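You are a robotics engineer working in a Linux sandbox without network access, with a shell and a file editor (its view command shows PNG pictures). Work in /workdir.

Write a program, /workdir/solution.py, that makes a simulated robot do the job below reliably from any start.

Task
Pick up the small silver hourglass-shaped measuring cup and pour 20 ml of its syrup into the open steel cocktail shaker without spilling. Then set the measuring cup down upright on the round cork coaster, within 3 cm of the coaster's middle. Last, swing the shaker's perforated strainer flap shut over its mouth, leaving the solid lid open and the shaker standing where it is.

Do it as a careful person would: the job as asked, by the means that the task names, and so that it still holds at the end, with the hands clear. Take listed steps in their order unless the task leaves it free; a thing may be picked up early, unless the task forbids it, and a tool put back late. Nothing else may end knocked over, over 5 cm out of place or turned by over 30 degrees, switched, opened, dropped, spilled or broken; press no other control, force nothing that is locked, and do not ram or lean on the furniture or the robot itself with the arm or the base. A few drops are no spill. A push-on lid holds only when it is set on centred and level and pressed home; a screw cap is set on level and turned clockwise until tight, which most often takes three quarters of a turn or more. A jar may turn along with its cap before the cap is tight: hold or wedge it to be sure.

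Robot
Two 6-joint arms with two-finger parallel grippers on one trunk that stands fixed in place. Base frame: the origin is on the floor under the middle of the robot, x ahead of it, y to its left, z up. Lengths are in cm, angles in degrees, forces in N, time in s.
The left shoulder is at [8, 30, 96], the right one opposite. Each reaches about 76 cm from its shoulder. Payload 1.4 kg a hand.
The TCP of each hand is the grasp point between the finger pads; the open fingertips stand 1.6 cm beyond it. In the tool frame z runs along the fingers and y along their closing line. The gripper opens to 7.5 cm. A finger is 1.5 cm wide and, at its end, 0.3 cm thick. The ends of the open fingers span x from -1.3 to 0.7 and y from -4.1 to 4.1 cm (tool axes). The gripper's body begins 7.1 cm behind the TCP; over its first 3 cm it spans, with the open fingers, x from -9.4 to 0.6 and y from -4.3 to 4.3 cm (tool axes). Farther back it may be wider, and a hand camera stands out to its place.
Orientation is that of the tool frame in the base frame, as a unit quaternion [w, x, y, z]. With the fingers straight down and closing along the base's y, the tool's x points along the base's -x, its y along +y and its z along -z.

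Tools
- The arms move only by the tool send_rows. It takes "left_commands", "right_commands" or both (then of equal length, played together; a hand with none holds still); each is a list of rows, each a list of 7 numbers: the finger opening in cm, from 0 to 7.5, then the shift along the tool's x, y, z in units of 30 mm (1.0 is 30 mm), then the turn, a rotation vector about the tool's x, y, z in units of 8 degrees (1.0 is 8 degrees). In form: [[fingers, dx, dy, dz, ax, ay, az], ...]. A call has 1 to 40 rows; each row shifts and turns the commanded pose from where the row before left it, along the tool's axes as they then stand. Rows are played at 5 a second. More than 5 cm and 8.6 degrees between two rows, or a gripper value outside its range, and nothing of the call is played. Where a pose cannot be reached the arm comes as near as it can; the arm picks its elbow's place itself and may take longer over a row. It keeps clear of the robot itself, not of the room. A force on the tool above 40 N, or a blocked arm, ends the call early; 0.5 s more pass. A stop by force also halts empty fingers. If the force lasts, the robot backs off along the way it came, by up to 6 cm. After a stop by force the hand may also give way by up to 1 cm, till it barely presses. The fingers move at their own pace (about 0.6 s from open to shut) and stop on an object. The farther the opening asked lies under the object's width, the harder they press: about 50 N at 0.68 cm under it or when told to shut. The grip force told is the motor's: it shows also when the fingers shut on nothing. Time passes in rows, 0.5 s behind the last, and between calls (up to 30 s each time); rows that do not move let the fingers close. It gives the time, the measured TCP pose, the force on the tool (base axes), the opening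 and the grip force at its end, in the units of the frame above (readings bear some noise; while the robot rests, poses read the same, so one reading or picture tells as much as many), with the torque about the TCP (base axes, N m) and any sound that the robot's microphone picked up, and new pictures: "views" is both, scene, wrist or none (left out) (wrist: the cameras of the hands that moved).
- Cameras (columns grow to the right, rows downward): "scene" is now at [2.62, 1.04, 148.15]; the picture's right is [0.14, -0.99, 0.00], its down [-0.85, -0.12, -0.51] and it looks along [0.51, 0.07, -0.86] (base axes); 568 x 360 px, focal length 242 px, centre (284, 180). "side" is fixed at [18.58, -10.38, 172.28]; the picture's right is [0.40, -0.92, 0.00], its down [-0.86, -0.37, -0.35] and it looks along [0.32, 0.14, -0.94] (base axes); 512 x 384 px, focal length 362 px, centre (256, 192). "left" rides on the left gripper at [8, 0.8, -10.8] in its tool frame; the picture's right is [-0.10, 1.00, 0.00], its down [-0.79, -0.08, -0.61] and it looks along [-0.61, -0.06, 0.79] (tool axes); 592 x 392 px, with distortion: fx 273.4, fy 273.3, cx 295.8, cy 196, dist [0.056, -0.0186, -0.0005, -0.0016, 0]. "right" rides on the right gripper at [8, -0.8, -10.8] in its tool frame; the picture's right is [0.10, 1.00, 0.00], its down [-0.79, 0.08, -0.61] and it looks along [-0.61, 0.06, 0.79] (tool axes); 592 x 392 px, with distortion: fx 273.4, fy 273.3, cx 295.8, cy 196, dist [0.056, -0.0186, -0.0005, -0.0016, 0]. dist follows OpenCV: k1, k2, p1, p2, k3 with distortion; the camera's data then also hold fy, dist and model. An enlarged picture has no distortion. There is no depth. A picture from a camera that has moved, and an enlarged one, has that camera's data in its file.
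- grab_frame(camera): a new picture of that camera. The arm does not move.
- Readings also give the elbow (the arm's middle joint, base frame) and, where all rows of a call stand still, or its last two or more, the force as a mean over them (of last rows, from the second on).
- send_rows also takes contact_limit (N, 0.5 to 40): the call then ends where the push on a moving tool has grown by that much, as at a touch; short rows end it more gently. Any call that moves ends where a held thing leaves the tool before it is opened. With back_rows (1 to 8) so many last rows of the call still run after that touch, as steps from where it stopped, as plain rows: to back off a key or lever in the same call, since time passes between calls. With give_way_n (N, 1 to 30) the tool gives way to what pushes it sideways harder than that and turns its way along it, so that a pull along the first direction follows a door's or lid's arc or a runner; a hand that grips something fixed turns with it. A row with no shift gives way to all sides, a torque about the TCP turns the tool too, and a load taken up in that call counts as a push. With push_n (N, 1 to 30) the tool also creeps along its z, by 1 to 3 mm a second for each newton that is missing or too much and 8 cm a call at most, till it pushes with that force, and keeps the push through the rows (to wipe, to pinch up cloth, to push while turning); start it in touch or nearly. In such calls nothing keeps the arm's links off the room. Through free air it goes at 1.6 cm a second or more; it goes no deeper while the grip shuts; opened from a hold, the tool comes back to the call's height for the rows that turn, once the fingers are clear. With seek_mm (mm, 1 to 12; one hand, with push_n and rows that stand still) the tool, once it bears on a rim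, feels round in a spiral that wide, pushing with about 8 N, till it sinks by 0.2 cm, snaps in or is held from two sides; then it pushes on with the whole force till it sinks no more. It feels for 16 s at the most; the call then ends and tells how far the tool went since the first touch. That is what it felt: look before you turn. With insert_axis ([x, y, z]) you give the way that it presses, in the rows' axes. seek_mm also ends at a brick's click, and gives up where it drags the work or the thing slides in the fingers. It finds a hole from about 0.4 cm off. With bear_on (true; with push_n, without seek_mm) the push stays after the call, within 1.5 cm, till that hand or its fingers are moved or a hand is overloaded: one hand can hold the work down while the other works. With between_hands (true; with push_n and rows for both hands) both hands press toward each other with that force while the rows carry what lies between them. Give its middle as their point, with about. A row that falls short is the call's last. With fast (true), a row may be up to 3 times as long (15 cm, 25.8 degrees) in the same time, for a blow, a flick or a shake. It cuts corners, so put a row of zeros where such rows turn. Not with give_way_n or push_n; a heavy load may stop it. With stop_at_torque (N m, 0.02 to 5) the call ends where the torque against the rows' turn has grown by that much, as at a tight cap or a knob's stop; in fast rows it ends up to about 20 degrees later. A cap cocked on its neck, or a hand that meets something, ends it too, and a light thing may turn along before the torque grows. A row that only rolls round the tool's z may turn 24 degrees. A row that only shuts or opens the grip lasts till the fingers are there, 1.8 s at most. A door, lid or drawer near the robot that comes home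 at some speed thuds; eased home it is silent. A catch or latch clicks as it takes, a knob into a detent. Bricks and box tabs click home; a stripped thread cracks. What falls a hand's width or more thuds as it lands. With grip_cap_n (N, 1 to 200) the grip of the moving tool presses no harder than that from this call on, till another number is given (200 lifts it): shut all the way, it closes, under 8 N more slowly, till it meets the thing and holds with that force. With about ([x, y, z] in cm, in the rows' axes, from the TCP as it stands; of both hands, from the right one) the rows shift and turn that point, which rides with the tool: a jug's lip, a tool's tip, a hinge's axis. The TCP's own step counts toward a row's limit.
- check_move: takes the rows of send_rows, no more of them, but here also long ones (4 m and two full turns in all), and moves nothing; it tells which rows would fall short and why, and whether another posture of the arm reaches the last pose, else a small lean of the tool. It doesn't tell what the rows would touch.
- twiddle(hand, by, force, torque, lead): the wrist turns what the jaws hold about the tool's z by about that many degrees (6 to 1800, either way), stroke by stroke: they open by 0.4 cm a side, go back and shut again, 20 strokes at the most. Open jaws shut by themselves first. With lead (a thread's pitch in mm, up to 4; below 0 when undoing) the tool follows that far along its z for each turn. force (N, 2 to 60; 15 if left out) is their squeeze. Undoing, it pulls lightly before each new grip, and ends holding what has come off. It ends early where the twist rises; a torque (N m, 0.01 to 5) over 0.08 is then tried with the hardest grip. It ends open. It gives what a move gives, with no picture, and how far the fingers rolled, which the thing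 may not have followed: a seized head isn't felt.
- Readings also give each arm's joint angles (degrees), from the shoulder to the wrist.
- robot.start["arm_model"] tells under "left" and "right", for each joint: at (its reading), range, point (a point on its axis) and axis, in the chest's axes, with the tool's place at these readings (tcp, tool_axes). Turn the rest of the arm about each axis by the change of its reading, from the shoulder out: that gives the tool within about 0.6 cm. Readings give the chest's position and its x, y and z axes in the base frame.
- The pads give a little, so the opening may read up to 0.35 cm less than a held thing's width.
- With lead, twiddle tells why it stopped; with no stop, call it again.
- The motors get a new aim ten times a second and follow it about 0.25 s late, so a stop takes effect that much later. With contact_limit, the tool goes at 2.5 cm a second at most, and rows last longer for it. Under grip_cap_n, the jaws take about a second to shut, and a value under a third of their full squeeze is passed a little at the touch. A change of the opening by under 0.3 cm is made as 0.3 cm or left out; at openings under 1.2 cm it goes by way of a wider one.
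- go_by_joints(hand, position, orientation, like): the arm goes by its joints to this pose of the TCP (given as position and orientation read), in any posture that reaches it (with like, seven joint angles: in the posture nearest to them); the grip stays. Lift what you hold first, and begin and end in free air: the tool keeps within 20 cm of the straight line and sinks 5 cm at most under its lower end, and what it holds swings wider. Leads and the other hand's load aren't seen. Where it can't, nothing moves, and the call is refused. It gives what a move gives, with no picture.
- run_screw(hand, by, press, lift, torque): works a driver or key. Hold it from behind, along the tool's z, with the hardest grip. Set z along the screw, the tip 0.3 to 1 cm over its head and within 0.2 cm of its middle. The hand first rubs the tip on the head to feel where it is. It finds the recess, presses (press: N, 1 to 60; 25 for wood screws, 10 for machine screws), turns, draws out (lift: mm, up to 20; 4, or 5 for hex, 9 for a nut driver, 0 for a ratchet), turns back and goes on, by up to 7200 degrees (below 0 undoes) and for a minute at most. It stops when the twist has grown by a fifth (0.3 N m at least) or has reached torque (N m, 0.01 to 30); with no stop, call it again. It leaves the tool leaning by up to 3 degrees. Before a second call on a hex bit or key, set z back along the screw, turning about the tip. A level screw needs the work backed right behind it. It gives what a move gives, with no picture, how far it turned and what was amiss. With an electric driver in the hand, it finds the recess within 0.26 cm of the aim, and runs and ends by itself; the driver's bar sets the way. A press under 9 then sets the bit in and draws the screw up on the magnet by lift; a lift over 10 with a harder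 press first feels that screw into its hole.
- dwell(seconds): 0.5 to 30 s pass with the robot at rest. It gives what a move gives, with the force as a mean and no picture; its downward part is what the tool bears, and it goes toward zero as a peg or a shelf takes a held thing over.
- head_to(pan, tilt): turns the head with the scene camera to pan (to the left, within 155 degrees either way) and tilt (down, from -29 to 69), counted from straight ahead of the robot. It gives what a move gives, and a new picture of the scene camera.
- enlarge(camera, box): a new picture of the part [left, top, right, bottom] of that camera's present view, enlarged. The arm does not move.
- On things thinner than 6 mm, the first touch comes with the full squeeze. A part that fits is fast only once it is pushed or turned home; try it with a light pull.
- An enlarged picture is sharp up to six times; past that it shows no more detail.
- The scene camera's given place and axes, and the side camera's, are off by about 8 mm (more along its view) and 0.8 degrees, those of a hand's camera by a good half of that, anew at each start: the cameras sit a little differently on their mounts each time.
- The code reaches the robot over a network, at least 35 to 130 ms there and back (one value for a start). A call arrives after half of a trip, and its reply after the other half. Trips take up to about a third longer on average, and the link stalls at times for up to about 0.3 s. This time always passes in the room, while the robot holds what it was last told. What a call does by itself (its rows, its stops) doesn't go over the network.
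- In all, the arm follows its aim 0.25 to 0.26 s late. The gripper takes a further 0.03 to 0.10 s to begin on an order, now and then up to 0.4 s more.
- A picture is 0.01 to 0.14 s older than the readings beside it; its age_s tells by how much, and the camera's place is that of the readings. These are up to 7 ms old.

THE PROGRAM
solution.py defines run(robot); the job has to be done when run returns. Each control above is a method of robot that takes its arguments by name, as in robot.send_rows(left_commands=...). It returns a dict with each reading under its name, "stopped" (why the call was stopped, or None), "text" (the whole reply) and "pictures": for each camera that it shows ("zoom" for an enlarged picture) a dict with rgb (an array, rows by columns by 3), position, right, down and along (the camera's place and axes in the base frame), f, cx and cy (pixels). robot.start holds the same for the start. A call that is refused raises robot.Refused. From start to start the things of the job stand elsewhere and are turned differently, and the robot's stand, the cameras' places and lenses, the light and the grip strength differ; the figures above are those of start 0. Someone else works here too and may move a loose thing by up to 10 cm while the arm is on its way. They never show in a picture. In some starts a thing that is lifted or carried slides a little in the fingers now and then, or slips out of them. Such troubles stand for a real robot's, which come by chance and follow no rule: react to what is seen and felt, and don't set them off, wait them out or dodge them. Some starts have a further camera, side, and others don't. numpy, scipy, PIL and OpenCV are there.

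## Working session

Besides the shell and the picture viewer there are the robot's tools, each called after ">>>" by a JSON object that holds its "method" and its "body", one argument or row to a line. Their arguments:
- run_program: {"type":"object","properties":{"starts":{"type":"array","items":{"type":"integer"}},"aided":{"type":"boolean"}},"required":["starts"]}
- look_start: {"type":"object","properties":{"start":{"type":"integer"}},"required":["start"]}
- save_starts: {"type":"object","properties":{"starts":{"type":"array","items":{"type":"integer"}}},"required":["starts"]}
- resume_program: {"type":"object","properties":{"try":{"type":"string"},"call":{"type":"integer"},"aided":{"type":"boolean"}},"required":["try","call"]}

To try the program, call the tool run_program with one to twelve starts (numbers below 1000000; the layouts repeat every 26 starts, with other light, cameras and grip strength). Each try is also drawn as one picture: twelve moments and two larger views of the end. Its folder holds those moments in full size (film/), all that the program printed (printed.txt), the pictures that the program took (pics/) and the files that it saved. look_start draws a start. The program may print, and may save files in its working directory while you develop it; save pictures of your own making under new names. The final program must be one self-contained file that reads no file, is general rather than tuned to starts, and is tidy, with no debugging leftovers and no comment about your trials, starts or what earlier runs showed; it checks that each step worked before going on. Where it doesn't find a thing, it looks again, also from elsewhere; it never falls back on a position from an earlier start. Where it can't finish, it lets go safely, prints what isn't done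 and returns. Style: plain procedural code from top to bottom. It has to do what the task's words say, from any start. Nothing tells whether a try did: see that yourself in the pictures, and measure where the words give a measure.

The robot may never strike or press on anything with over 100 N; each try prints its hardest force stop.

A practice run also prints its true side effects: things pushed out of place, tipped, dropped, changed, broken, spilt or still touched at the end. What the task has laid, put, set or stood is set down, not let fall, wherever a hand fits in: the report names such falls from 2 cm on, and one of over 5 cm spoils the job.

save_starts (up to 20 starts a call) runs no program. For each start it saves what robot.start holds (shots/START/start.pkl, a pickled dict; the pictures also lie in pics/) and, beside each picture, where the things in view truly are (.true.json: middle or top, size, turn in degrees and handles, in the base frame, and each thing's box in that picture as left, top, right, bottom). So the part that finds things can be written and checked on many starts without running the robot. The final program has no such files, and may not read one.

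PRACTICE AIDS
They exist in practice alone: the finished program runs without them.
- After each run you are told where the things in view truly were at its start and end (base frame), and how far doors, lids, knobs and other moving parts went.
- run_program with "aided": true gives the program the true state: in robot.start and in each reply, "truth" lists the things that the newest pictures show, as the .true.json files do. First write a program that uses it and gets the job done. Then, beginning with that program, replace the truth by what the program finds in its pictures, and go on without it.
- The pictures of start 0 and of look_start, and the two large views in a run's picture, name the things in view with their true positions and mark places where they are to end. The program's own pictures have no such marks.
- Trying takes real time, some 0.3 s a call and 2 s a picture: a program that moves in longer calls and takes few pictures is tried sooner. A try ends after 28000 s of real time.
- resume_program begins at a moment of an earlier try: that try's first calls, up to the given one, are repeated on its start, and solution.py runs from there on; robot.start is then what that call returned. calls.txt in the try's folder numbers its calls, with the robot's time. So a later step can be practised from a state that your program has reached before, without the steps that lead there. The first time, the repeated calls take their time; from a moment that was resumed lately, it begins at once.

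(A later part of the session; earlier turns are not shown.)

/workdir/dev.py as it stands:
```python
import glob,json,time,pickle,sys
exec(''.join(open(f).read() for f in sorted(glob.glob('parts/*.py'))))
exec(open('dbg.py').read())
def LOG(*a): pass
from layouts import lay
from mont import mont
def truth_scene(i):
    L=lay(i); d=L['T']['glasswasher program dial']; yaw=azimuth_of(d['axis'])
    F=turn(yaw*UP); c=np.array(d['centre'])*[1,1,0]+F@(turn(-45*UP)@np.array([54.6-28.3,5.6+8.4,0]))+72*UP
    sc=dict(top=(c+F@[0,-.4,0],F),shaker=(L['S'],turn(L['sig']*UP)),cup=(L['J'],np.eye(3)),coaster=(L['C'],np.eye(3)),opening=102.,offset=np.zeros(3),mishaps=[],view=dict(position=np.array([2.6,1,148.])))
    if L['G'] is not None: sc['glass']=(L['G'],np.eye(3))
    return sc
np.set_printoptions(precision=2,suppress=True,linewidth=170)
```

>>> {"method": "run_program", "body": {
  "starts": [681105,89679,381910,84560,953713,232126,498668,719387,251003,926502,205907,978013]
}}

```text
start 681105: the program ran to its end; ended at 361 s after 297 calls; force stops 0; side effects: none; picture: runs/040_start681105/film.png
truly, at the start (base frame, cm): jigger middle [42.1, -4.7, 76.4], turned -66.0 degrees; left cocktail shaker middle [62.6, 8.1, 79.9], turned 163.0 degrees; coaster middle [62.7, -11.0, 72.3], turned -109.0 degrees; left cocktail shaker strainer middle [58.6, 7.7, 92.5], turned to 102.0 degrees (shut 0.0, open 104.0); shot glass middle [57.0, 21.2, 75.0], turned 45.0 degrees; glasswasher start button middle [47.4, -26.2, 64.1], slid to -0.0 (shut 0.0, open 0.2); glasswasher program dial middle [28.3, -8.4, 64.7], turned to 0.0 degrees (shut 0.0, open 240.0); left cocktail shaker lid middle [66.2, 4.8, 91.9], turned to 102.1 degrees (shut 0.0, open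 104.0)
truly, at the end (base frame, cm): jigger middle [63.1, -10.7, 77.0], turned -68.0 degrees; left cocktail shaker middle [62.6, 8.1, 79.9], turned 163.0 degrees; coaster middle [62.7, -11.0, 72.3], turned -109.0 degrees; left cocktail shaker strainer middle [63.5, 9.8, 87.5], turned to -0.0 degrees (shut 0.0, open 104.0); shot glass middle [57.0, 21.2, 75.0], turned 45.0 degrees; glasswasher start button middle [47.4, -26.2, 64.1], slid to -0.0 (shut 0.0, open 0.2); glasswasher program dial middle [28.3, -8.4, 64.7], turned to 0.0 degrees (shut 0.0, open 240.0)
truly, parts that move: left cocktail shaker strainer turns from 0 (shut) to 104 (open) degrees: 102 at the start, -0 to 102.2 on the way, -0 at the end; glasswasher start button slides from 0 (shut) to 2 (open) mm: -0 at the start, -0 to -0 on the way, -0 at the end; glasswasher program dial turns from 0 (shut) to 240 (open) degrees: 0 at the start, 0 to 0 on the way, 0 at the end; left cocktail shaker lid turns from 0 (shut) to 104 (open) degrees: 102.1 at the start, 102.1 to 103.4 on the way, 103.4 at the end; glasswasher door turns from 0 (shut) to 88 (open) degrees: -0 at the start, -0 to -0 on the way, -0 at the end; machine isolator switch turns from 0 (shut) to 90 (open) degrees: 90 at the start, 90 to 90 on the way, 90 at the end
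Done.
real 1241 s

start 89679: the program ran to its end; ended at 317 s after 279 calls; force stops 0; side effects: none; picture: runs/040_start89679/film.png
truly, at the start (base frame, cm): jigger middle [34.0, 0.9, 76.4], turned 172.0 degrees; left cocktail shaker middle [44.9, 16.2, 79.9], turned -31.0 degrees; coaster middle [54.2, -11.2, 72.3], turned -50.0 degrees; left cocktail shaker strainer middle [48.9, 15.6, 92.5], turned to 102.0 degrees (shut 0.0, open 104.0); left cocktail shaker lid middle [42.2, 20.3, 91.9], turned to 102.1 degrees (shut 0.0, open 104.0); shot glass middle [51.8, 23.5, 75.0], turned 45.0 degrees; glasswasher start button middle [50.9, -22.6, 64.1], slid to -0.0 (shut 0.0, open 0.2); glasswasher program dial middle [31.9, -4.9, 64.7], turned to 0.0 degrees (shut 0.0, open 240.0)
truly, at the end (base frame, cm): jigger middle [54.7, -10.5, 77.0], turned 175.0 degrees; left cocktail shaker middle [44.9, 16.2, 79.9], turned -31.0 degrees; coaster middle [54.2, -11.2, 72.3], turned -50.0 degrees; left cocktail shaker strainer middle [43.6, 14.8, 87.5], turned to -0.0 degrees (shut 0.0, open 104.0); left cocktail shaker lid middle [42.2, 20.4, 91.8], turned to 102.9 degrees (shut 0.0, open 104.0); shot glass middle [51.8, 23.5, 75.0], turned 45.0 degrees; glasswasher start button middle [50.9, -22.6, 64.1], slid to -0.0 (shut 0.0, open 0.2); glasswasher program dial middle [31.9, -4.9, 64.7], turned to 0.0 degrees (shut 0.0, open 240.0)
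truly, parts that move: left cocktail shaker strainer turns from 0 (shut) to 104 (open) degrees: 102 at the start, -0 to 102.1 on the way, -0 at the end; left cocktail shaker lid turns from 0 (shut) to 104 (open) degrees: 102.1 at the start, 102.1 to 102.9 on the way, 102.9 at the end; glasswasher start button slides from 0 (shut) to 2 (open) mm: -0 at the start, -0 to -0 on the way, -0 at the end; glasswasher program dial turns from 0 (shut) to 240 (open) degrees: 0 at the start, 0 to 0 on the way, 0 at the end; glasswasher door turns from 0 (shut) to 88 (open) degrees: -0 at the start, -0 to -0 on the way, -0 at the end; glasswasher power button slides from 0 (shut) to 2 (open) mm: -0 at the start, -0 to -0 on the way, -0 at the end; machine isolator switch turns from 0 (shut) to 90 (open) degrees: 90 at the start, 90 to 90 on the way, 90 at the end
Done.
real 1428 s

start 381910: the program ran to its end; ended at 441 s after 381 calls; force stops 0; side effects: none; picture: runs/040_start381910/film.png
truly, at the start (base frame, cm): jigger middle [40.2, 6.9, 76.4], turned 119.0 degrees; left cocktail shaker middle [52.0, 0.0, 79.9], turned -20.0 degrees; coaster middle [54.1, -15.5, 72.3], turned -34.0 degrees; left cocktail shaker strainer middle [56.0, 0.1, 92.5], turned to 102.0 degrees (shut 0.0, open 104.0); shot glass middle [51.0, 27.2, 75.0], turned 45.0 degrees; glasswasher start button middle [47.4, -26.2, 64.1], slid to -0.0 (shut 0.0, open 0.2); left cocktail shaker lid middle [48.5, 3.6, 91.9], turned to 102.1 degrees (shut 0.0, open 104.0); glasswasher program dial middle [28.3, -8.4, 64.7], turned to 0.0 degrees (shut 0.0, open 240.0)
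truly, at the end (base frame, cm): jigger middle [54.5, -15.5, 77.0], turned 103.0 degrees; left cocktail shaker middle [52.0, 0.0, 79.9], turned -20.0 degrees; coaster middle [54.1, -15.5, 72.3], turned -34.0 degrees; left cocktail shaker strainer middle [50.9, -1.7, 87.5], turned to -0.0 degrees (shut 0.0, open 104.0); shot glass middle [51.0, 27.2, 75.0], turned 45.0 degrees; left cocktail shaker lid middle [48.5, 3.6, 91.8], turned to 103.6 degrees (shut 0.0, open 104.0); glasswasher start button middle [47.4, -26.2, 64.1], slid to -0.0 (shut 0.0, open 0.2); glasswasher program dial middle [28.3, -8.4, 64.7], turned to 0.0 degrees (shut 0.0, open 240.0)
truly, parts that move: left cocktail shaker strainer turns from 0 (shut) to 104 (open) degrees: 102 at the start, -0 to 102.2 on the way, -0 at the end; glasswasher start button slides from 0 (shut) to 2 (open) mm: -0 at the start, -0 to -0 on the way, -0 at the end; left cocktail shaker lid turns from 0 (shut) to 104 (open) degrees: 102.1 at the start, 102.1 to 103.6 on the way, 103.6 at the end; glasswasher program dial turns from 0 (shut) to 240 (open) degrees: 0 at the start, 0 to 0 on the way, 0 at the end; glasswasher door turns from 0 (shut) to 88 (open) degrees: -0 at the start, -0 to -0 on the way, -0 at the end; machine isolator switch turns from 0 (shut) to 90 (open) degrees: 90 at the start, 90 to 90 on the way, 90 at the end
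Done.
real 1757 s

start 84560: the program ran to its end; ended at 293 s after 243 calls; force stops 0; side effects: none; picture: runs/040_start84560/film.png
truly, at the start (base frame, cm): jigger middle [35.1, 5.2, 76.4], turned -62.0 degrees; left cocktail shaker middle [70.6, 6.9, 79.9], turned 1.0 degrees; coaster middle [56.3, -13.7, 72.3], turned 112.0 degrees; left cocktail shaker strainer middle [74.3, 8.5, 92.5], turned to 102.0 degrees (shut 0.0, open 104.0); glasswasher start button middle [50.9, -29.7, 64.1], slid to -0.0 (shut 0.0, open 0.2); shot glass middle [64.6, 29.3, 75.0], turned 45.0 degrees; glasswasher program dial middle [31.9, -12.0, 64.7], turned to 0.0 degrees (shut 0.0, open 240.0); left cocktail shaker lid middle [66.1, 8.9, 91.9], turned to 102.1 degrees (shut 0.0, open 104.0)
truly, at the end (base frame, cm): jigger middle [56.3, -11.8, 77.0], turned -31.0 degrees; left cocktail shaker middle [70.6, 6.9, 79.9], turned 1.0 degrees; coaster middle [56.3, -13.7, 72.3], turned 112.0 degrees; left cocktail shaker strainer middle [70.3, 4.9, 87.5], turned to -0.0 degrees (shut 0.0, open 104.0); glasswasher start button middle [50.9, -29.7, 64.1], slid to -0.0 (shut 0.0, open 0.2); glasswasher program dial middle [31.9, -12.0, 64.7], turned to 0.0 degrees (shut 0.0, open 240.0); shot glass middle [64.6, 29.3, 75.0], turned 45.0 degrees; glasswasher power button middle [25.4, -4.3, 64.1], slid to -0.0 (shut 0.0, open 0.2); left cocktail shaker lid middle [66.1, 9.0, 91.8], turned to 104.0 degrees (shut 0.0, open 104.0)
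truly, parts that move: left cocktail shaker strainer turns from 0 (shut) to 104 (open) degrees: 102 at the start, -0 to 102.1 on the way, -0 at the end; glasswasher start button slides from 0 (shut) to 2 (open) mm: -0 at the start, -0 to -0 on the way, -0 at the end; glasswasher program dial turns from 0 (shut) to 240 (open) degrees: 0 at the start, 0 to 0 on the way, 0 at the end; left cocktail shaker lid turns from 0 (shut) to 104 (open) degrees: 102.1 at the start, 102.1 to 104 on the way, 104 at the end; glasswasher door turns from 0 (shut) to 88 (open) degrees: -0 at the start, -0 to -0 on the way, -0 at the end; machine isolator switch turns from 0 (shut) to 90 (open) degrees: 90 at the start, 90 to 90 on the way, 90 at the end; glasswasher power button slides from 0 (shut) to 2 (open) mm: -0 at the start, -0 to -0 on the way, -0 at the end
Done.
real 1046 s

start 953713: the program ran to its end; ended at 333 s after 290 calls; force stops 0; side effects: none; picture: runs/040_start953713/film.png
truly, at the start (base frame, cm): jigger middle [30.4, -1.6, 76.4], turned 173.0 degrees; left cocktail shaker middle [47.1, 2.6, 79.9], turned -51.0 degrees; coaster middle [52.8, -15.6, 72.3], turned 24.0 degrees; left cocktail shaker strainer middle [50.6, 0.7, 92.5], turned to 102.0 degrees (shut 0.0, open 104.0); shot glass middle [50.6, 22.3, 75.0], turned 45.0 degrees; left cocktail shaker lid middle [46.0, 7.4, 91.9], turned to 102.1 degrees (shut 0.0, open 104.0); glasswasher start button middle [47.4, -26.2, 64.1], slid to -0.0 (shut 0.0, open 0.2); glasswasher program dial middle [28.3, -8.4, 64.7], turned to 0.0 degrees (shut 0.0, open 240.0)
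truly, at the end (base frame, cm): jigger middle [53.2, -16.4, 77.0], turned -118.0 degrees; left cocktail shaker middle [47.1, 2.6, 79.9], turned -51.0 degrees; coaster middle [52.8, -15.6, 72.3], turned 24.0 degrees; left cocktail shaker strainer middle [45.4, 1.7, 87.5], turned to -0.0 degrees (shut 0.0, open 104.0); left cocktail shaker lid middle [46.0, 7.5, 91.9], turned to 102.8 degrees (shut 0.0, open 104.0); shot glass middle [50.6, 22.3, 75.0], turned 45.0 degrees; glasswasher start button middle [47.4, -26.2, 64.1], slid to -0.0 (shut 0.0, open 0.2); glasswasher program dial middle [28.3, -8.4, 64.7], turned to 0.0 degrees (shut 0.0, open 240.0)
truly, parts that move: left cocktail shaker strainer turns from 0 (shut) to 104 (open) degrees: 102 at the start, -0 to 102.1 on the way, -0 at the end; left cocktail shaker lid turns from 0 (shut) to 104 (open) degrees: 102.1 at the start, 102.1 to 102.8 on the way, 102.8 at the end; glasswasher start button slides from 0 (shut) to 2 (open) mm: -0 at the start, -0 to -0 on the way, -0 at the end; glasswasher program dial turns from 0 (shut) to 240 (open) degrees: 0 at the start, 0 to 0 on the way, 0 at the end; glasswasher door turns from 0 (shut) to 88 (open) degrees: -0 at the start, -0 to -0 on the way, -0 at the end; machine isolator switch turns from 0 (shut) to 90 (open) degrees: 90 at the start, 90 to 90 on the way, 90 at the end
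Done.
real 1512 s

start 232126: the program ran to its end; ended at 327 s after 258 calls; force stops 0; side effects: none; picture: runs/040_start232126/film.png
truly, at the start (base frame, cm): jigger middle [40.4, -2.5, 76.4], turned 171.0 degrees; left cocktail shaker middle [71.6, -4.1, 79.9], turned -101.0 degrees; coaster middle [59.3, -17.2, 72.3], turned 89.0 degrees; left cocktail shaker strainer middle [72.4, -8.0, 92.5], turned to 102.0 degrees (shut 0.0, open 104.0); glasswasher program dial middle [28.3, -22.6, 64.7], turned to 0.0 degrees (shut 0.0, open 240.0); glasswasher start button middle [47.4, -40.3, 64.1], slid to -0.0 (shut 0.0, open 0.2); shot glass middle [59.0, 5.1, 75.0], turned 45.0 degrees
truly, at the end (base frame, cm): jigger middle [59.9, -17.6, 77.0], turned -108.0 degrees; left cocktail shaker middle [71.7, -4.1, 79.9], turned -101.0 degrees; coaster middle [59.3, -17.2, 72.3], turned 89.0 degrees; left cocktail shaker strainer middle [69.8, -3.3, 87.5], turned to -0.0 degrees (shut 0.0, open 104.0); glasswasher program dial middle [28.3, -22.6, 64.7], turned to 0.0 degrees (shut 0.0, open 240.0)
truly, parts that move: left cocktail shaker strainer turns from 0 (shut) to 104 (open) degrees: 102 at the start, -0 to 102.1 on the way, -0 at the end; glasswasher program dial turns from 0 (shut) to 240 (open) degrees: 0 at the start, 0 to 0 on the way, 0 at the end; glasswasher start button slides from 0 (shut) to 2 (open) mm: -0 at the start, -0 to -0 on the way, -0 at the end; left cocktail shaker lid turns from 0 (shut) to 104 (open) degrees: 102.1 at the start, 102.1 to 102.9 on the way, 102.9 at the end; glasswasher door turns from 0 (shut) to 88 (open) degrees: -0 at the start, -0 to -0 on the way, -0 at the end; machine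 isolator switch turns from 0 (shut) to 90 (open) degrees: 90 at the start, 90 to 90 on the way, 90 at the end
Done.
real 1317 s

start 498668: the program ran to its end; ended at 327 s after 284 calls; force stops 0; side effects: none; picture: runs/040_start498668/film.png
truly, at the start (base frame, cm): jigger middle [39.2, 1.6, 76.4], turned 177.0 degrees; left cocktail shaker middle [64.5, 8.3, 79.9], turned -108.0 degrees; coaster middle [55.1, 0.1, 72.3], turned 142.0 degrees; left cocktail shaker strainer middle [64.8, 4.3, 92.5], turned to 102.0 degrees (shut 0.0, open 104.0); shot glass middle [58.1, 29.8, 75.0], turned 45.0 degrees; glasswasher start button middle [47.4, -26.2, 64.1], slid to -0.0 (shut 0.0, open 0.2); left cocktail shaker lid middle [67.8, 11.9, 91.9], turned to 102.1 degrees (shut 0.0, open 104.0); glasswasher program dial middle [28.3, -8.4, 64.7], turned to 0.0 degrees (shut 0.0, open 240.0)
truly, at the end (base frame, cm): jigger middle [55.5, 0.3, 77.0], turned 166.0 degrees; left cocktail shaker middle [64.5, 8.3, 79.9], turned -108.0 degrees; coaster middle [55.1, 0.1, 72.3], turned 142.0 degrees; left cocktail shaker strainer middle [62.7, 9.3, 87.5], turned to -0.0 degrees (shut 0.0, open 104.0); shot glass middle [58.1, 29.8, 75.0], turned 45.0 degrees; glasswasher start button middle [47.4, -26.2, 64.1], slid to -0.0 (shut 0.0, open 0.2); glasswasher program dial middle [28.3, -8.4, 64.7], turned to 0.0 degrees (shut 0.0, open 240.0); left cocktail shaker lid middle [67.9, 11.9, 91.8], turned to 103.3 degrees (shut 0.0, open 104.0)
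truly, parts that move: left cocktail shaker strainer turns from 0 (shut) to 104 (open) degrees: 102 at the start, -0 to 102.2 on the way, -0 at the end; glasswasher start button slides from 0 (shut) to 2 (open) mm: -0 at the start, -0 to -0 on the way, -0 at the end; left cocktail shaker lid turns from 0 (shut) to 104 (open) degrees: 102.1 at the start, 102.1 to 103.3 on the way, 103.3 at the end; glasswasher program dial turns from 0 (shut) to 240 (open) degrees: 0 at the start, 0 to 0 on the way, 0 at the end; glasswasher door turns from 0 (shut) to 88 (open) degrees: -0 at the start, -0 to -0 on the way, -0 at the end; machine isolator switch turns from 0 (shut) to 90 (open) degrees: 90 at the start, 90 to 90 on the way, 90 at the end
Done.
real 1555 s

start 719387: the program ran to its end; ended at 301 s after 251 calls; force stops 0; side effects: none; picture: runs/040_start719387/film.png
truly, at the start (base frame, cm): jigger middle [38.1, 12.4, 76.4], turned -77.0 degrees; left cocktail shaker middle [55.5, 14.3, 79.9], turned 65.0 degrees; coaster middle [58.5, -16.2, 72.3], turned 152.0 degrees; left cocktail shaker strainer middle [55.7, 18.3, 92.5], turned to 102.0 degrees (shut 0.0, open 104.0); left cocktail shaker lid middle [51.7, 11.1, 91.9], turned to 102.1 degrees (shut 0.0, open 104.0); shot glass middle [60.4, 24.9, 75.0], turned 45.0 degrees; glasswasher start button middle [50.9, -22.6, 64.1], slid to -0.0 (shut 0.0, open 0.2); glasswasher program dial middle [31.9, -4.9, 64.7], turned to 0.0 degrees (shut 0.0, open 240.0)
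truly, at the end (base frame, cm): jigger middle [59.2, -16.4, 77.0], turned 5.0 degrees; left cocktail shaker middle [55.5, 14.2, 79.9], turned 65.0 degrees; coaster middle [58.5, -16.2, 72.3], turned 152.0 degrees; left cocktail shaker strainer middle [57.1, 13.0, 87.5], turned to -0.0 degrees (shut 0.0, open 104.0); left cocktail shaker lid middle [51.7, 11.1, 91.9], turned to 102.8 degrees (shut 0.0, open 104.0); shot glass middle [60.4, 24.9, 75.0], turned 45.0 degrees; glasswasher start button middle [50.9, -22.6, 64.1], slid to -0.0 (shut 0.0, open 0.2); glasswasher program dial middle [31.9, -4.9, 64.7], turned to 0.0 degrees (shut 0.0, open 240.0)
truly, parts that move: left cocktail shaker strainer turns from 0 (shut) to 104 (open) degrees: 102 at the start, -0 to 102.1 on the way, -0 at the end; left cocktail shaker lid turns from 0 (shut) to 104 (open) degrees: 102.1 at the start, 102.1 to 102.8 on the way, 102.8 at the end; glasswasher start button slides from 0 (shut) to 2 (open) mm: -0 at the start, -0 to -0 on the way, -0 at the end; glasswasher program dial turns from 0 (shut) to 240 (open) degrees: 0 at the start, 0 to 0 on the way, 0 at the end; glasswasher door turns from 0 (shut) to 88 (open) degrees: -0 at the start, -0 to -0 on the way, -0 at the end; machine isolator switch turns from 0 (shut) to 90 (open) degrees: 90 at the start, 90 to 90 on the way, 90 at the end
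Trouble: the cup slides in the fingers
Done.
real 1134 s

start 251003: the program ran to its end; ended at 259 s after 224 calls; force stops 0; side effects: none; picture: runs/040_start251003/film.png
truly, at the start (base frame, cm): jigger middle [49.3, 24.4, 76.4], turned 117.0 degrees; left cocktail shaker middle [57.4, 13.5, 79.9], turned -175.0 degrees; coaster middle [63.4, -7.2, 72.3], turned -94.0 degrees; left cocktail shaker strainer middle [53.8, 11.7, 92.5], turned to 102.0 degrees (shut 0.0, open 104.0); shot glass middle [60.2, 31.9, 75.0], turned 45.0 degrees; glasswasher start button middle [47.4, -26.2, 64.1], slid to -0.0 (shut 0.0, open 0.2); left cocktail shaker lid middle [62.0, 11.8, 91.9], turned to 102.1 degrees (shut 0.0, open 104.0); glasswasher program dial middle [28.3, -8.4, 64.7], turned to 0.0 degrees (shut 0.0, open 240.0)
truly, at the end (base frame, cm): jigger middle [63.7, -6.8, 77.0], turned 137.0 degrees; left cocktail shaker middle [57.4, 13.5, 79.9], turned -175.0 degrees; coaster middle [63.4, -7.2, 72.3], turned -94.0 degrees; left cocktail shaker strainer middle [57.7, 15.5, 87.5], turned to -0.0 degrees (shut 0.0, open 104.0); shot glass middle [60.2, 31.9, 75.0], turned 45.0 degrees; glasswasher start button middle [47.4, -26.2, 64.1], slid to -0.0 (shut 0.0, open 0.2); left cocktail shaker lid middle [62.1, 11.8, 91.9], turned to 102.8 degrees (shut 0.0, open 104.0); glasswasher program dial middle [28.3, -8.4, 64.7], turned to 0.0 degrees (shut 0.0, open 240.0)
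truly, parts that move: left cocktail shaker strainer turns from 0 (shut) to 104 (open) degrees: 102 at the start, -0 to 102.1 on the way, -0 at the end; glasswasher start button slides from 0 (shut) to 2 (open) mm: -0 at the start, -0 to -0 on the way, -0 at the end; left cocktail shaker lid turns from 0 (shut) to 104 (open) degrees: 102.1 at the start, 102.1 to 102.8 on the way, 102.8 at the end; glasswasher program dial turns from 0 (shut) to 240 (open) degrees: 0 at the start, 0 to 0 on the way, 0 at the end; machine isolator switch turns from 0 (shut) to 90 (open) degrees: 90 at the start, 90 to 90 on the way, 90 at the end; glasswasher door turns from 0 (shut) to 88 (open) degrees: -0 at the start, -0 to -0 on the way, -0 at the end
Done.
real 1065 s

start 926502: the program ran to its end; ended at 336 s after 278 calls; force stops 0; side effects: none; picture: runs/040_start926502/film.png
truly, at the start (base frame, cm): jigger middle [27.9, 3.5, 76.4], turned 124.0 degrees; left cocktail shaker middle [46.5, -4.7, 79.9], turned -112.0 degrees; coaster middle [57.4, -17.0, 72.3], turned -79.0 degrees; left cocktail shaker strainer middle [46.5, -8.7, 92.5], turned to 102.0 degrees (shut 0.0, open 104.0); shot glass middle [47.5, 19.2, 75.0], turned 45.0 degrees; glasswasher start button middle [47.4, -26.2, 64.1], slid to -0.0 (shut 0.0, open 0.2); left cocktail shaker lid middle [50.1, -1.3, 91.9], turned to 102.1 degrees (shut 0.0, open 104.0); glasswasher program dial middle [28.3, -8.4, 64.7], turned to 0.0 degrees (shut 0.0, open 240.0)
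truly, at the end (base frame, cm): jigger middle [57.6, -16.2, 77.0], turned -141.0 degrees; left cocktail shaker middle [46.5, -4.7, 79.9], turned -112.0 degrees; coaster middle [57.4, -17.0, 72.3], turned -79.0 degrees; left cocktail shaker strainer middle [44.8, -3.6, 87.5], turned to -0.0 degrees (shut 0.0, open 104.0); shot glass middle [47.5, 19.2, 75.0], turned 45.0 degrees; glasswasher start button middle [47.4, -26.2, 64.1], slid to -0.0 (shut 0.0, open 0.2); left cocktail shaker lid middle [50.1, -1.3, 91.9], turned to 102.7 degrees (shut 0.0, open 104.0); glasswasher program dial middle [28.3, -8.4, 64.7], turned to 0.0 degrees (shut 0.0, open 240.0)
truly, parts that move: left cocktail shaker strainer turns from 0 (shut) to 104 (open) degrees: 102 at the start, -0 to 102.1 on the way, -0 at the end; glasswasher start button slides from 0 (shut) to 2 (open) mm: -0 at the start, -0 to -0 on the way, -0 at the end; left cocktail shaker lid turns from 0 (shut) to 104 (open) degrees: 102.1 at the start, 102.1 to 102.7 on the way, 102.7 at the end; glasswasher program dial turns from 0 (shut) to 240 (open) degrees: 0 at the start, 0 to 0 on the way, 0 at the end; glasswasher door turns from 0 (shut) to 88 (open) degrees: -0 at the start, -0 to -0 on the way, -0 at the end; machine isolator switch turns from 0 (shut) to 90 (open) degrees: 90 at the start, 90 to 90 on the way, 90 at the end
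Done.
real 1143 s

start 205907: the program ran to its end; ended at 397 s after 310 calls; force stops 0; side effects: none; picture: runs/040_start205907/film.png
truly, at the start (base frame, cm): jigger middle [41.2, 11.0, 76.4], turned -128.0 degrees; left cocktail shaker middle [69.0, 3.0, 79.9], turned 19.0 degrees; coaster middle [42.1, -2.1, 72.3], turned 147.0 degrees; left cocktail shaker strainer middle [72.0, 5.7, 92.5], turned to 102.0 degrees (shut 0.0, open 104.0); shot glass middle [53.7, 25.4, 75.0], turned 45.0 degrees; glasswasher start button middle [50.9, -22.6, 64.1], slid to -0.0 (shut 0.0, open 0.2); glasswasher program dial middle [31.9, -4.9, 64.7], turned to 0.0 degrees (shut 0.0, open 240.0); left cocktail shaker lid middle [64.1, 3.5, 91.9], turned to 102.1 degrees (shut 0.0, open 104.0)
truly, at the end (base frame, cm): jigger middle [42.6, -3.2, 77.0], turned -141.0 degrees; left cocktail shaker middle [69.1, 2.9, 79.9], turned 17.0 degrees; coaster middle [42.2, -2.1, 72.3], turned 147.0 degrees; left cocktail shaker strainer middle [69.2, 0.9, 87.5], turned to -0.0 degrees (shut 0.0, open 104.0); shot glass middle [53.7, 25.4, 75.0], turned 45.0 degrees; glasswasher start button middle [50.9, -22.6, 64.1], slid to -0.0 (shut 0.0, open 0.2); glasswasher program dial middle [31.9, -4.9, 64.7], turned to 0.0 degrees (shut 0.0, open 240.0)
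truly, parts that move: left cocktail shaker strainer turns from 0 (shut) to 104 (open) degrees: 102 at the start, -0 to 102.1 on the way, -0 at the end; glasswasher start button slides from 0 (shut) to 2 (open) mm: -0 at the start, -0 to -0 on the way, -0 at the end; glasswasher program dial turns from 0 (shut) to 240 (open) degrees: 0 at the start, 0 to 0 on the way, 0 at the end; left cocktail shaker lid turns from 0 (shut) to 104 (open) degrees: 102.1 at the start, 102.1 to 103.2 on the way, 103.2 at the end; glasswasher door turns from 0 (shut) to 88 (open) degrees: -0 at the start, -0 to -0 on the way, -0 at the end; glasswasher power button slides from 0 (shut) to 2 (open) mm: -0 at the start, -0 to -0 on the way, -0 at the end; machine isolator switch turns from 0 (shut) to 90 (open) degrees: 90 at the start, 90 to 90 on the way, 90 at the end
Done.
real 1614 s

start 978013: the program ran to its end; ended at 405 s after 337 calls; force stops 0; side effects: none; picture: runs/040_start978013/film.png
truly, at the start (base frame, cm): jigger middle [46.0, 1.3, 76.4], turned -148.0 degrees; left cocktail shaker middle [72.8, 9.4, 79.9], turned -21.0 degrees; coaster middle [52.9, -11.2, 72.3], turned 61.0 degrees; left cocktail shaker strainer middle [76.8, 9.5, 92.5], turned to 102.0 degrees (shut 0.0, open 104.0); glasswasher start button middle [47.4, -26.2, 64.1], slid to -0.0 (shut 0.0, open 0.2); shot glass middle [61.3, 16.9, 75.0], turned 45.0 degrees; glasswasher program dial middle [28.3, -8.4, 64.7], turned to 0.0 degrees (shut 0.0, open 240.0); left cocktail shaker lid middle [69.5, 13.0, 91.9], turned to 102.1 degrees (shut 0.0, open 104.0)
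truly, at the end (base frame, cm): jigger middle [53.4, -12.4, 77.0], turned -139.0 degrees; left cocktail shaker middle [73.4, 9.3, 79.9], turned -28.0 degrees; coaster middle [52.9, -11.2, 72.3], turned 61.0 degrees; left cocktail shaker strainer middle [72.1, 7.8, 87.5], turned to -0.0 degrees (shut 0.0, open 104.0); glasswasher start button middle [47.4, -26.2, 64.1], slid to -0.0 (shut 0.0, open 0.2); glasswasher program dial middle [28.3, -8.4, 64.7], turned to 0.0 degrees (shut 0.0, open 240.0); shot glass middle [61.3, 16.9, 75.0], turned 45.0 degrees
truly, parts that move: left cocktail shaker strainer turns from 0 (shut) to 104 (open) degrees: 102 at the start, -0 to 102.1 on the way, -0 at the end; glasswasher start button slides from 0 (shut) to 2 (open) mm: -0 at the start, -0 to -0 on the way, -0 at the end; glasswasher program dial turns from 0 (shut) to 240 (open) degrees: 0 at the start, 0 to 0 on the way, 0 at the end; left cocktail shaker lid turns from 0 (shut) to 104 (open) degrees: 102.1 at the start, 102.1 to 104 on the way, 104 at the end; glasswasher door turns from 0 (shut) to 88 (open) degrees: -0 at the start, -0 to -0 on the way, -0 at the end; machine isolator switch turns from 0 (shut) to 90 (open) degrees: 90 at the start, 90 to 90 on the way, 90 at the end
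Trouble: the cup slides in the fingers
Done.
real 1812 s
```

```bash
cd /workdir; export OMP_NUM_THREADS=1; python3 sm.py 040; python3 t96.py 040; ls; cat sm.py t96.py
```

```text
040_start205907 poured 20.5 ['24.81', '4.30'] carry ['r1.17/2.20', 'l0.51/2.20'] push ['l4.27', 'r0.41'] open ['102.00', '49.00', '1.00'] glass 13 reach 0 | 0
040_start232126 poured 20.0 ['24.96', '5.01'] carry ['l0.42/2.20', 'r0.82/2.20'] push ['r0.11'] open ['101.00', '0.00'] glass 12 reach 0 | 0
040_start251003 poured 20.0 ['25.31', '5.26'] carry ['r1.75/2.20'] push ['l0.09'] open ['102.00', '0'] glass 10 reach 0 | 0
040_start381910 poured 20.1 ['25.04', '6.03', '4.96'] carry ['l0.66/2.20', 'r1.97/2.20'] push ['r0.26'] open ['102.00', '1.00'] glass 13 reach 0 | 0
040_start498668 poured 20.7 ['24.93', '4.25'] carry ['l1.01/2.20', 'r1.11/2.20'] push ['r0.09'] open ['100.00', '0.00'] glass 10 reach 0 | 0
040_start681105 poured 20.1 ['24.94', '4.80'] carry ['l1.30/2.20', 'r1.80/2.20'] push ['l0.09'] open ['102.00', '0.00'] glass 11 reach 0 | 0
040_start719387 poured 19.5 ['24.90', '5.38'] carry ['r0.89/2.20', 'r0.57/2.20'] push ['l0.09'] open ['102.00', '0'] glass 12 reach 0 | 158 the cup slides in the fingers 1
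040_start84560 poured 21.2 ['24.51', '3.32'] carry ['r1.54/2.20'] push ['l2.61'] open ['102.00', '1.00'] glass 9 reach 0 | 0
040_start89679 poured 19.1 ['24.86', '5.71'] carry ['r0.35/2.20', 'r0.57/2.20'] push ['r0.17'] open ['102.00', '0'] glass 1 reach 0 | 0
040_start926502 poured 19.5 ['23.95', '4.46'] carry ['l3.38/2.20', 'r0.60/2.20'] push ['r0.09'] open ['103.00', '0'] glass 13 reach 0 | 0
040_start953713 poured 20.1 ['24.29', '4.19'] carry ['l0.95/2.20', 'l2.34/2.20'] push ['r0.09'] open ['102.00', '0'] glass 9 reach 0 | 0
040_start978013 poured 21.5 ['25.35', '24.90', '3.83'] carry ['l0.85/2.20', 'r0.63/2.20', 'l1.67/2.20'] push ['l5.38'] open ['102.00', '0'] glass 11 reach 0 | 46 the cup slides in the fingers 1
040_start205907 [24.81  4.3 ] (70.6, 70.68, None) -0.5
040_start232126 [24.96  5.01] (70.32, 70.42, None) 0.0
040_start251003 [25.31  5.26] (69.71, 69.64, None) -0.0
040_start381910 [25.04  6.03  4.96] (70.18, 69.86, None) 1.0
040_start498668 [24.93  4.25] (70.38, 69.69, None) -0.7
040_start681105 [24.94  4.8 ] (70.37, 69.98, None) -0.1
040_start719387 [24.9   5.38] (70.44, 70.53, None) 0.5
040_start84560 [24.51  3.32] (71.14, 71.14, None) -1.2
040_start89679 [24.86  5.71] (70.5, 70.63, None) 0.8
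040_start926502 [23.95  4.46] (72.14, 72.08, None) 0.5
040_start953713 [24.29  4.19] (71.53, 72.14, None) -0.1
[24.77  4.79 70.66 70.62   nan] [0.36 0.75 0.65 0.83  nan]
2 [-0.63  6.47] 0.6281549115497642
3 [-0.42  5.89] 0.6639488601848081
 ** On entry to DLASCL parameter number  4 had an illegal value
 ** On entry to DLASCL parameter number  4 had an illegal value
 ** On entry to DLASCL parameter number  4 had an illegal value
 ** On entry to DLASCL parameter number  4 had an illegal value
 ** On entry to DLASCL parameter number  5 had an illegal value
 ** On entry to DLASCL parameter number  4 had an illegal value
__pycache__
build.sh
cal_ref.txt
dbg.py
dev.py
e.py
e10.py
e11.py
e12.py
e13.py
e14.py
e15.py
e16.py
e17.py
e9.py
ecommon.py
ed.py
em.pkl
exp_common.py
final.sh
layouts.py
lev.pkl
lib0.py
log.py
lv.py
mk.sh
mont.py
o1.txt
o2.txt
o3.txt
o4.txt
parts
parts_v1
parts_v2
parts_v3
parts_v4
parts_v5
parts_v6
parts_v7
pics
plan_test.py
pt2.py
q1.pkl
q2.pkl
runs
scenes.pkl
shaker.json
shfit.py
shots
sights.pkl
sm.py
solution.py
solution_030.py
solution_033.py
solution_037.py
solution_038.py
solution_039.py
solution_040.py
start0
summ.py
t1.py
t10.py
t11.py
t12.py
t13.py
t14.py
t15.py
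t16.py
t17.py
t18.py
t19.py
t2.py
t20.py
t21.py
t22.py
t23.py
t24.py
t25.py
t26.py
t27.py
t28.py
t29.py
t3.py
t30-r.py
t30.py
t31.py
t32.py
t33.py
t34.py
t35.py
t36.py
t37.py
t38.py
t39.py
t4.py
t40.py
t41.py
t42.py
t43.py
t44.py
t45.py
t46.py
t47.py
t48.py
t49.py
t5.py
t50.py
t51.py
t52.py
t53.py
t54.py
t55.py
t56.py
t57.py
t58.py
t59.py
t6.py
t60.py
t61.py
t62.py
t63.py
t64.py
t65.py
t66.py
t67.py
t68.py
t69.py
t7.py
t70.py
t71.py
t72.py
t73.py
t74.py
t75.py
t76.py
t77.py
t78.py
t79.py
t8.py
t80.py
t81.py
t82.py
t83.py
t84.py
t85.py
t86.py
t87.py
t88.py
t89.py
t90.py
t91.py
t92.py
t93.py
t94.py
t95.py
t96.py
t97.py
tab.py
unused.py
v
vis.py
x1.py
x2.py
x3.py
x4.py
x5.py
x6.py
x7.py
x8.py
xg.py
import glob,re,sys
for d in sorted(glob.glob('runs/%s_*'%sys.argv[1])):
    L=open(d+'/log.txt').read().split('\n')
    g=lambda k:[l for l in L if l.split()[1:2]==[k]]
    c=[l.split()[2] for l in g('content')]
    try: p='%.1f'%(float(c[0])-float(c[-1]))
    except: p='?'
    gl=[l for l in g('survey') if 'glass' in l and float(l.split()[-1])>.5]
    print(d[5:],'poured',p,c,'carry',[''.join(l.split()[2][0]+l.split()[3]+'/'+l.split()[5]) for l in g('carry')],'push',[l.split()[2][0]+l.split()[3] for l in g('push')],'open',[l.split()[2] for l in g('opening')],'glass',len(gl),'reach',sum('out of reach' in l for l in L),'|',*[l.replace('TROUBLE ','')[:60] for l in g('TROUBLE')][:5],len(g('TROUBLE')))
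from dev import *
import gzip,re
A=[]
for d in sorted(sum((glob.glob('runs/%s_*'%a) for a in sys.argv[1:]),[])):
    L=open(d+'/log.txt').read().split('\n'); vols=[]; cur=[]; tl=[]; true=None
    for l in L:
        w=l.split()
        if w[1:3]==['true','cup']: true=float(w[-1])
        if w[1:2]==['tilt']: last=(float(w[2]),float(w[3]),true)
        if w[1:2]==['level']:
            pic,pose=pickle.load(gzip.open(d+'/level%02d.pkl.gz'%int(l.split('#')[1])))[:2]
            cur.append(np.interp(syrup_level(pic,pose,8.5 if not vols else 6.6)[0],LEVELS,VOLUMES))
        if w[1:2]==['content']:
            vols.append(np.median(cur)); cur=[]
            if len(vols)>1: tl.append(last)
    if len(vols)>1 and vols[1]>2:
        print(d[5:],np.array(vols),tl[0],'%.1f'%(vols[1]-np.interp(-tl[0][0],-np.array(KEPT_TILTS),KEPT))); A.append((vols[0],vols[1],*tl[0]))
A=np.array(A,float); print(A.mean(0),A.std(0))
for k in 2,3,4:
    p=np.polyfit(A[:,k]-68,A[:,1],1); print(k,p,np.std(A[:,1]-np.polyval(p,A[:,k]-68)))Traceback (most recent call last):
  File "/workdir/t96.py", line 20, in <module>
    p=np.polyfit(A[:,k]-68,A[:,1],1); print(k,p,np.std(A[:,1]-np.polyval(p,A[:,k]-68)))
    c, resids, rank, s = lstsq(lhs, rhs, rcond)
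                         ~~~~~^^^^^^^^^^^^^^^^^
    x, resids, rank, s = _umath_linalg.lstsq(a, b, rcond,
                         ~~~~~~~~~~~~~~~~~~~^^^^^^^^^^^^^
                                             signature=signature)
                                             ^^^^^^^^^^^^^^^^^^^^
    raise LinAlgError("SVD did not converge in Linear Least Squares")
numpy.linalg.LinAlgError: SVD did not converge in Linear Least Squares
```

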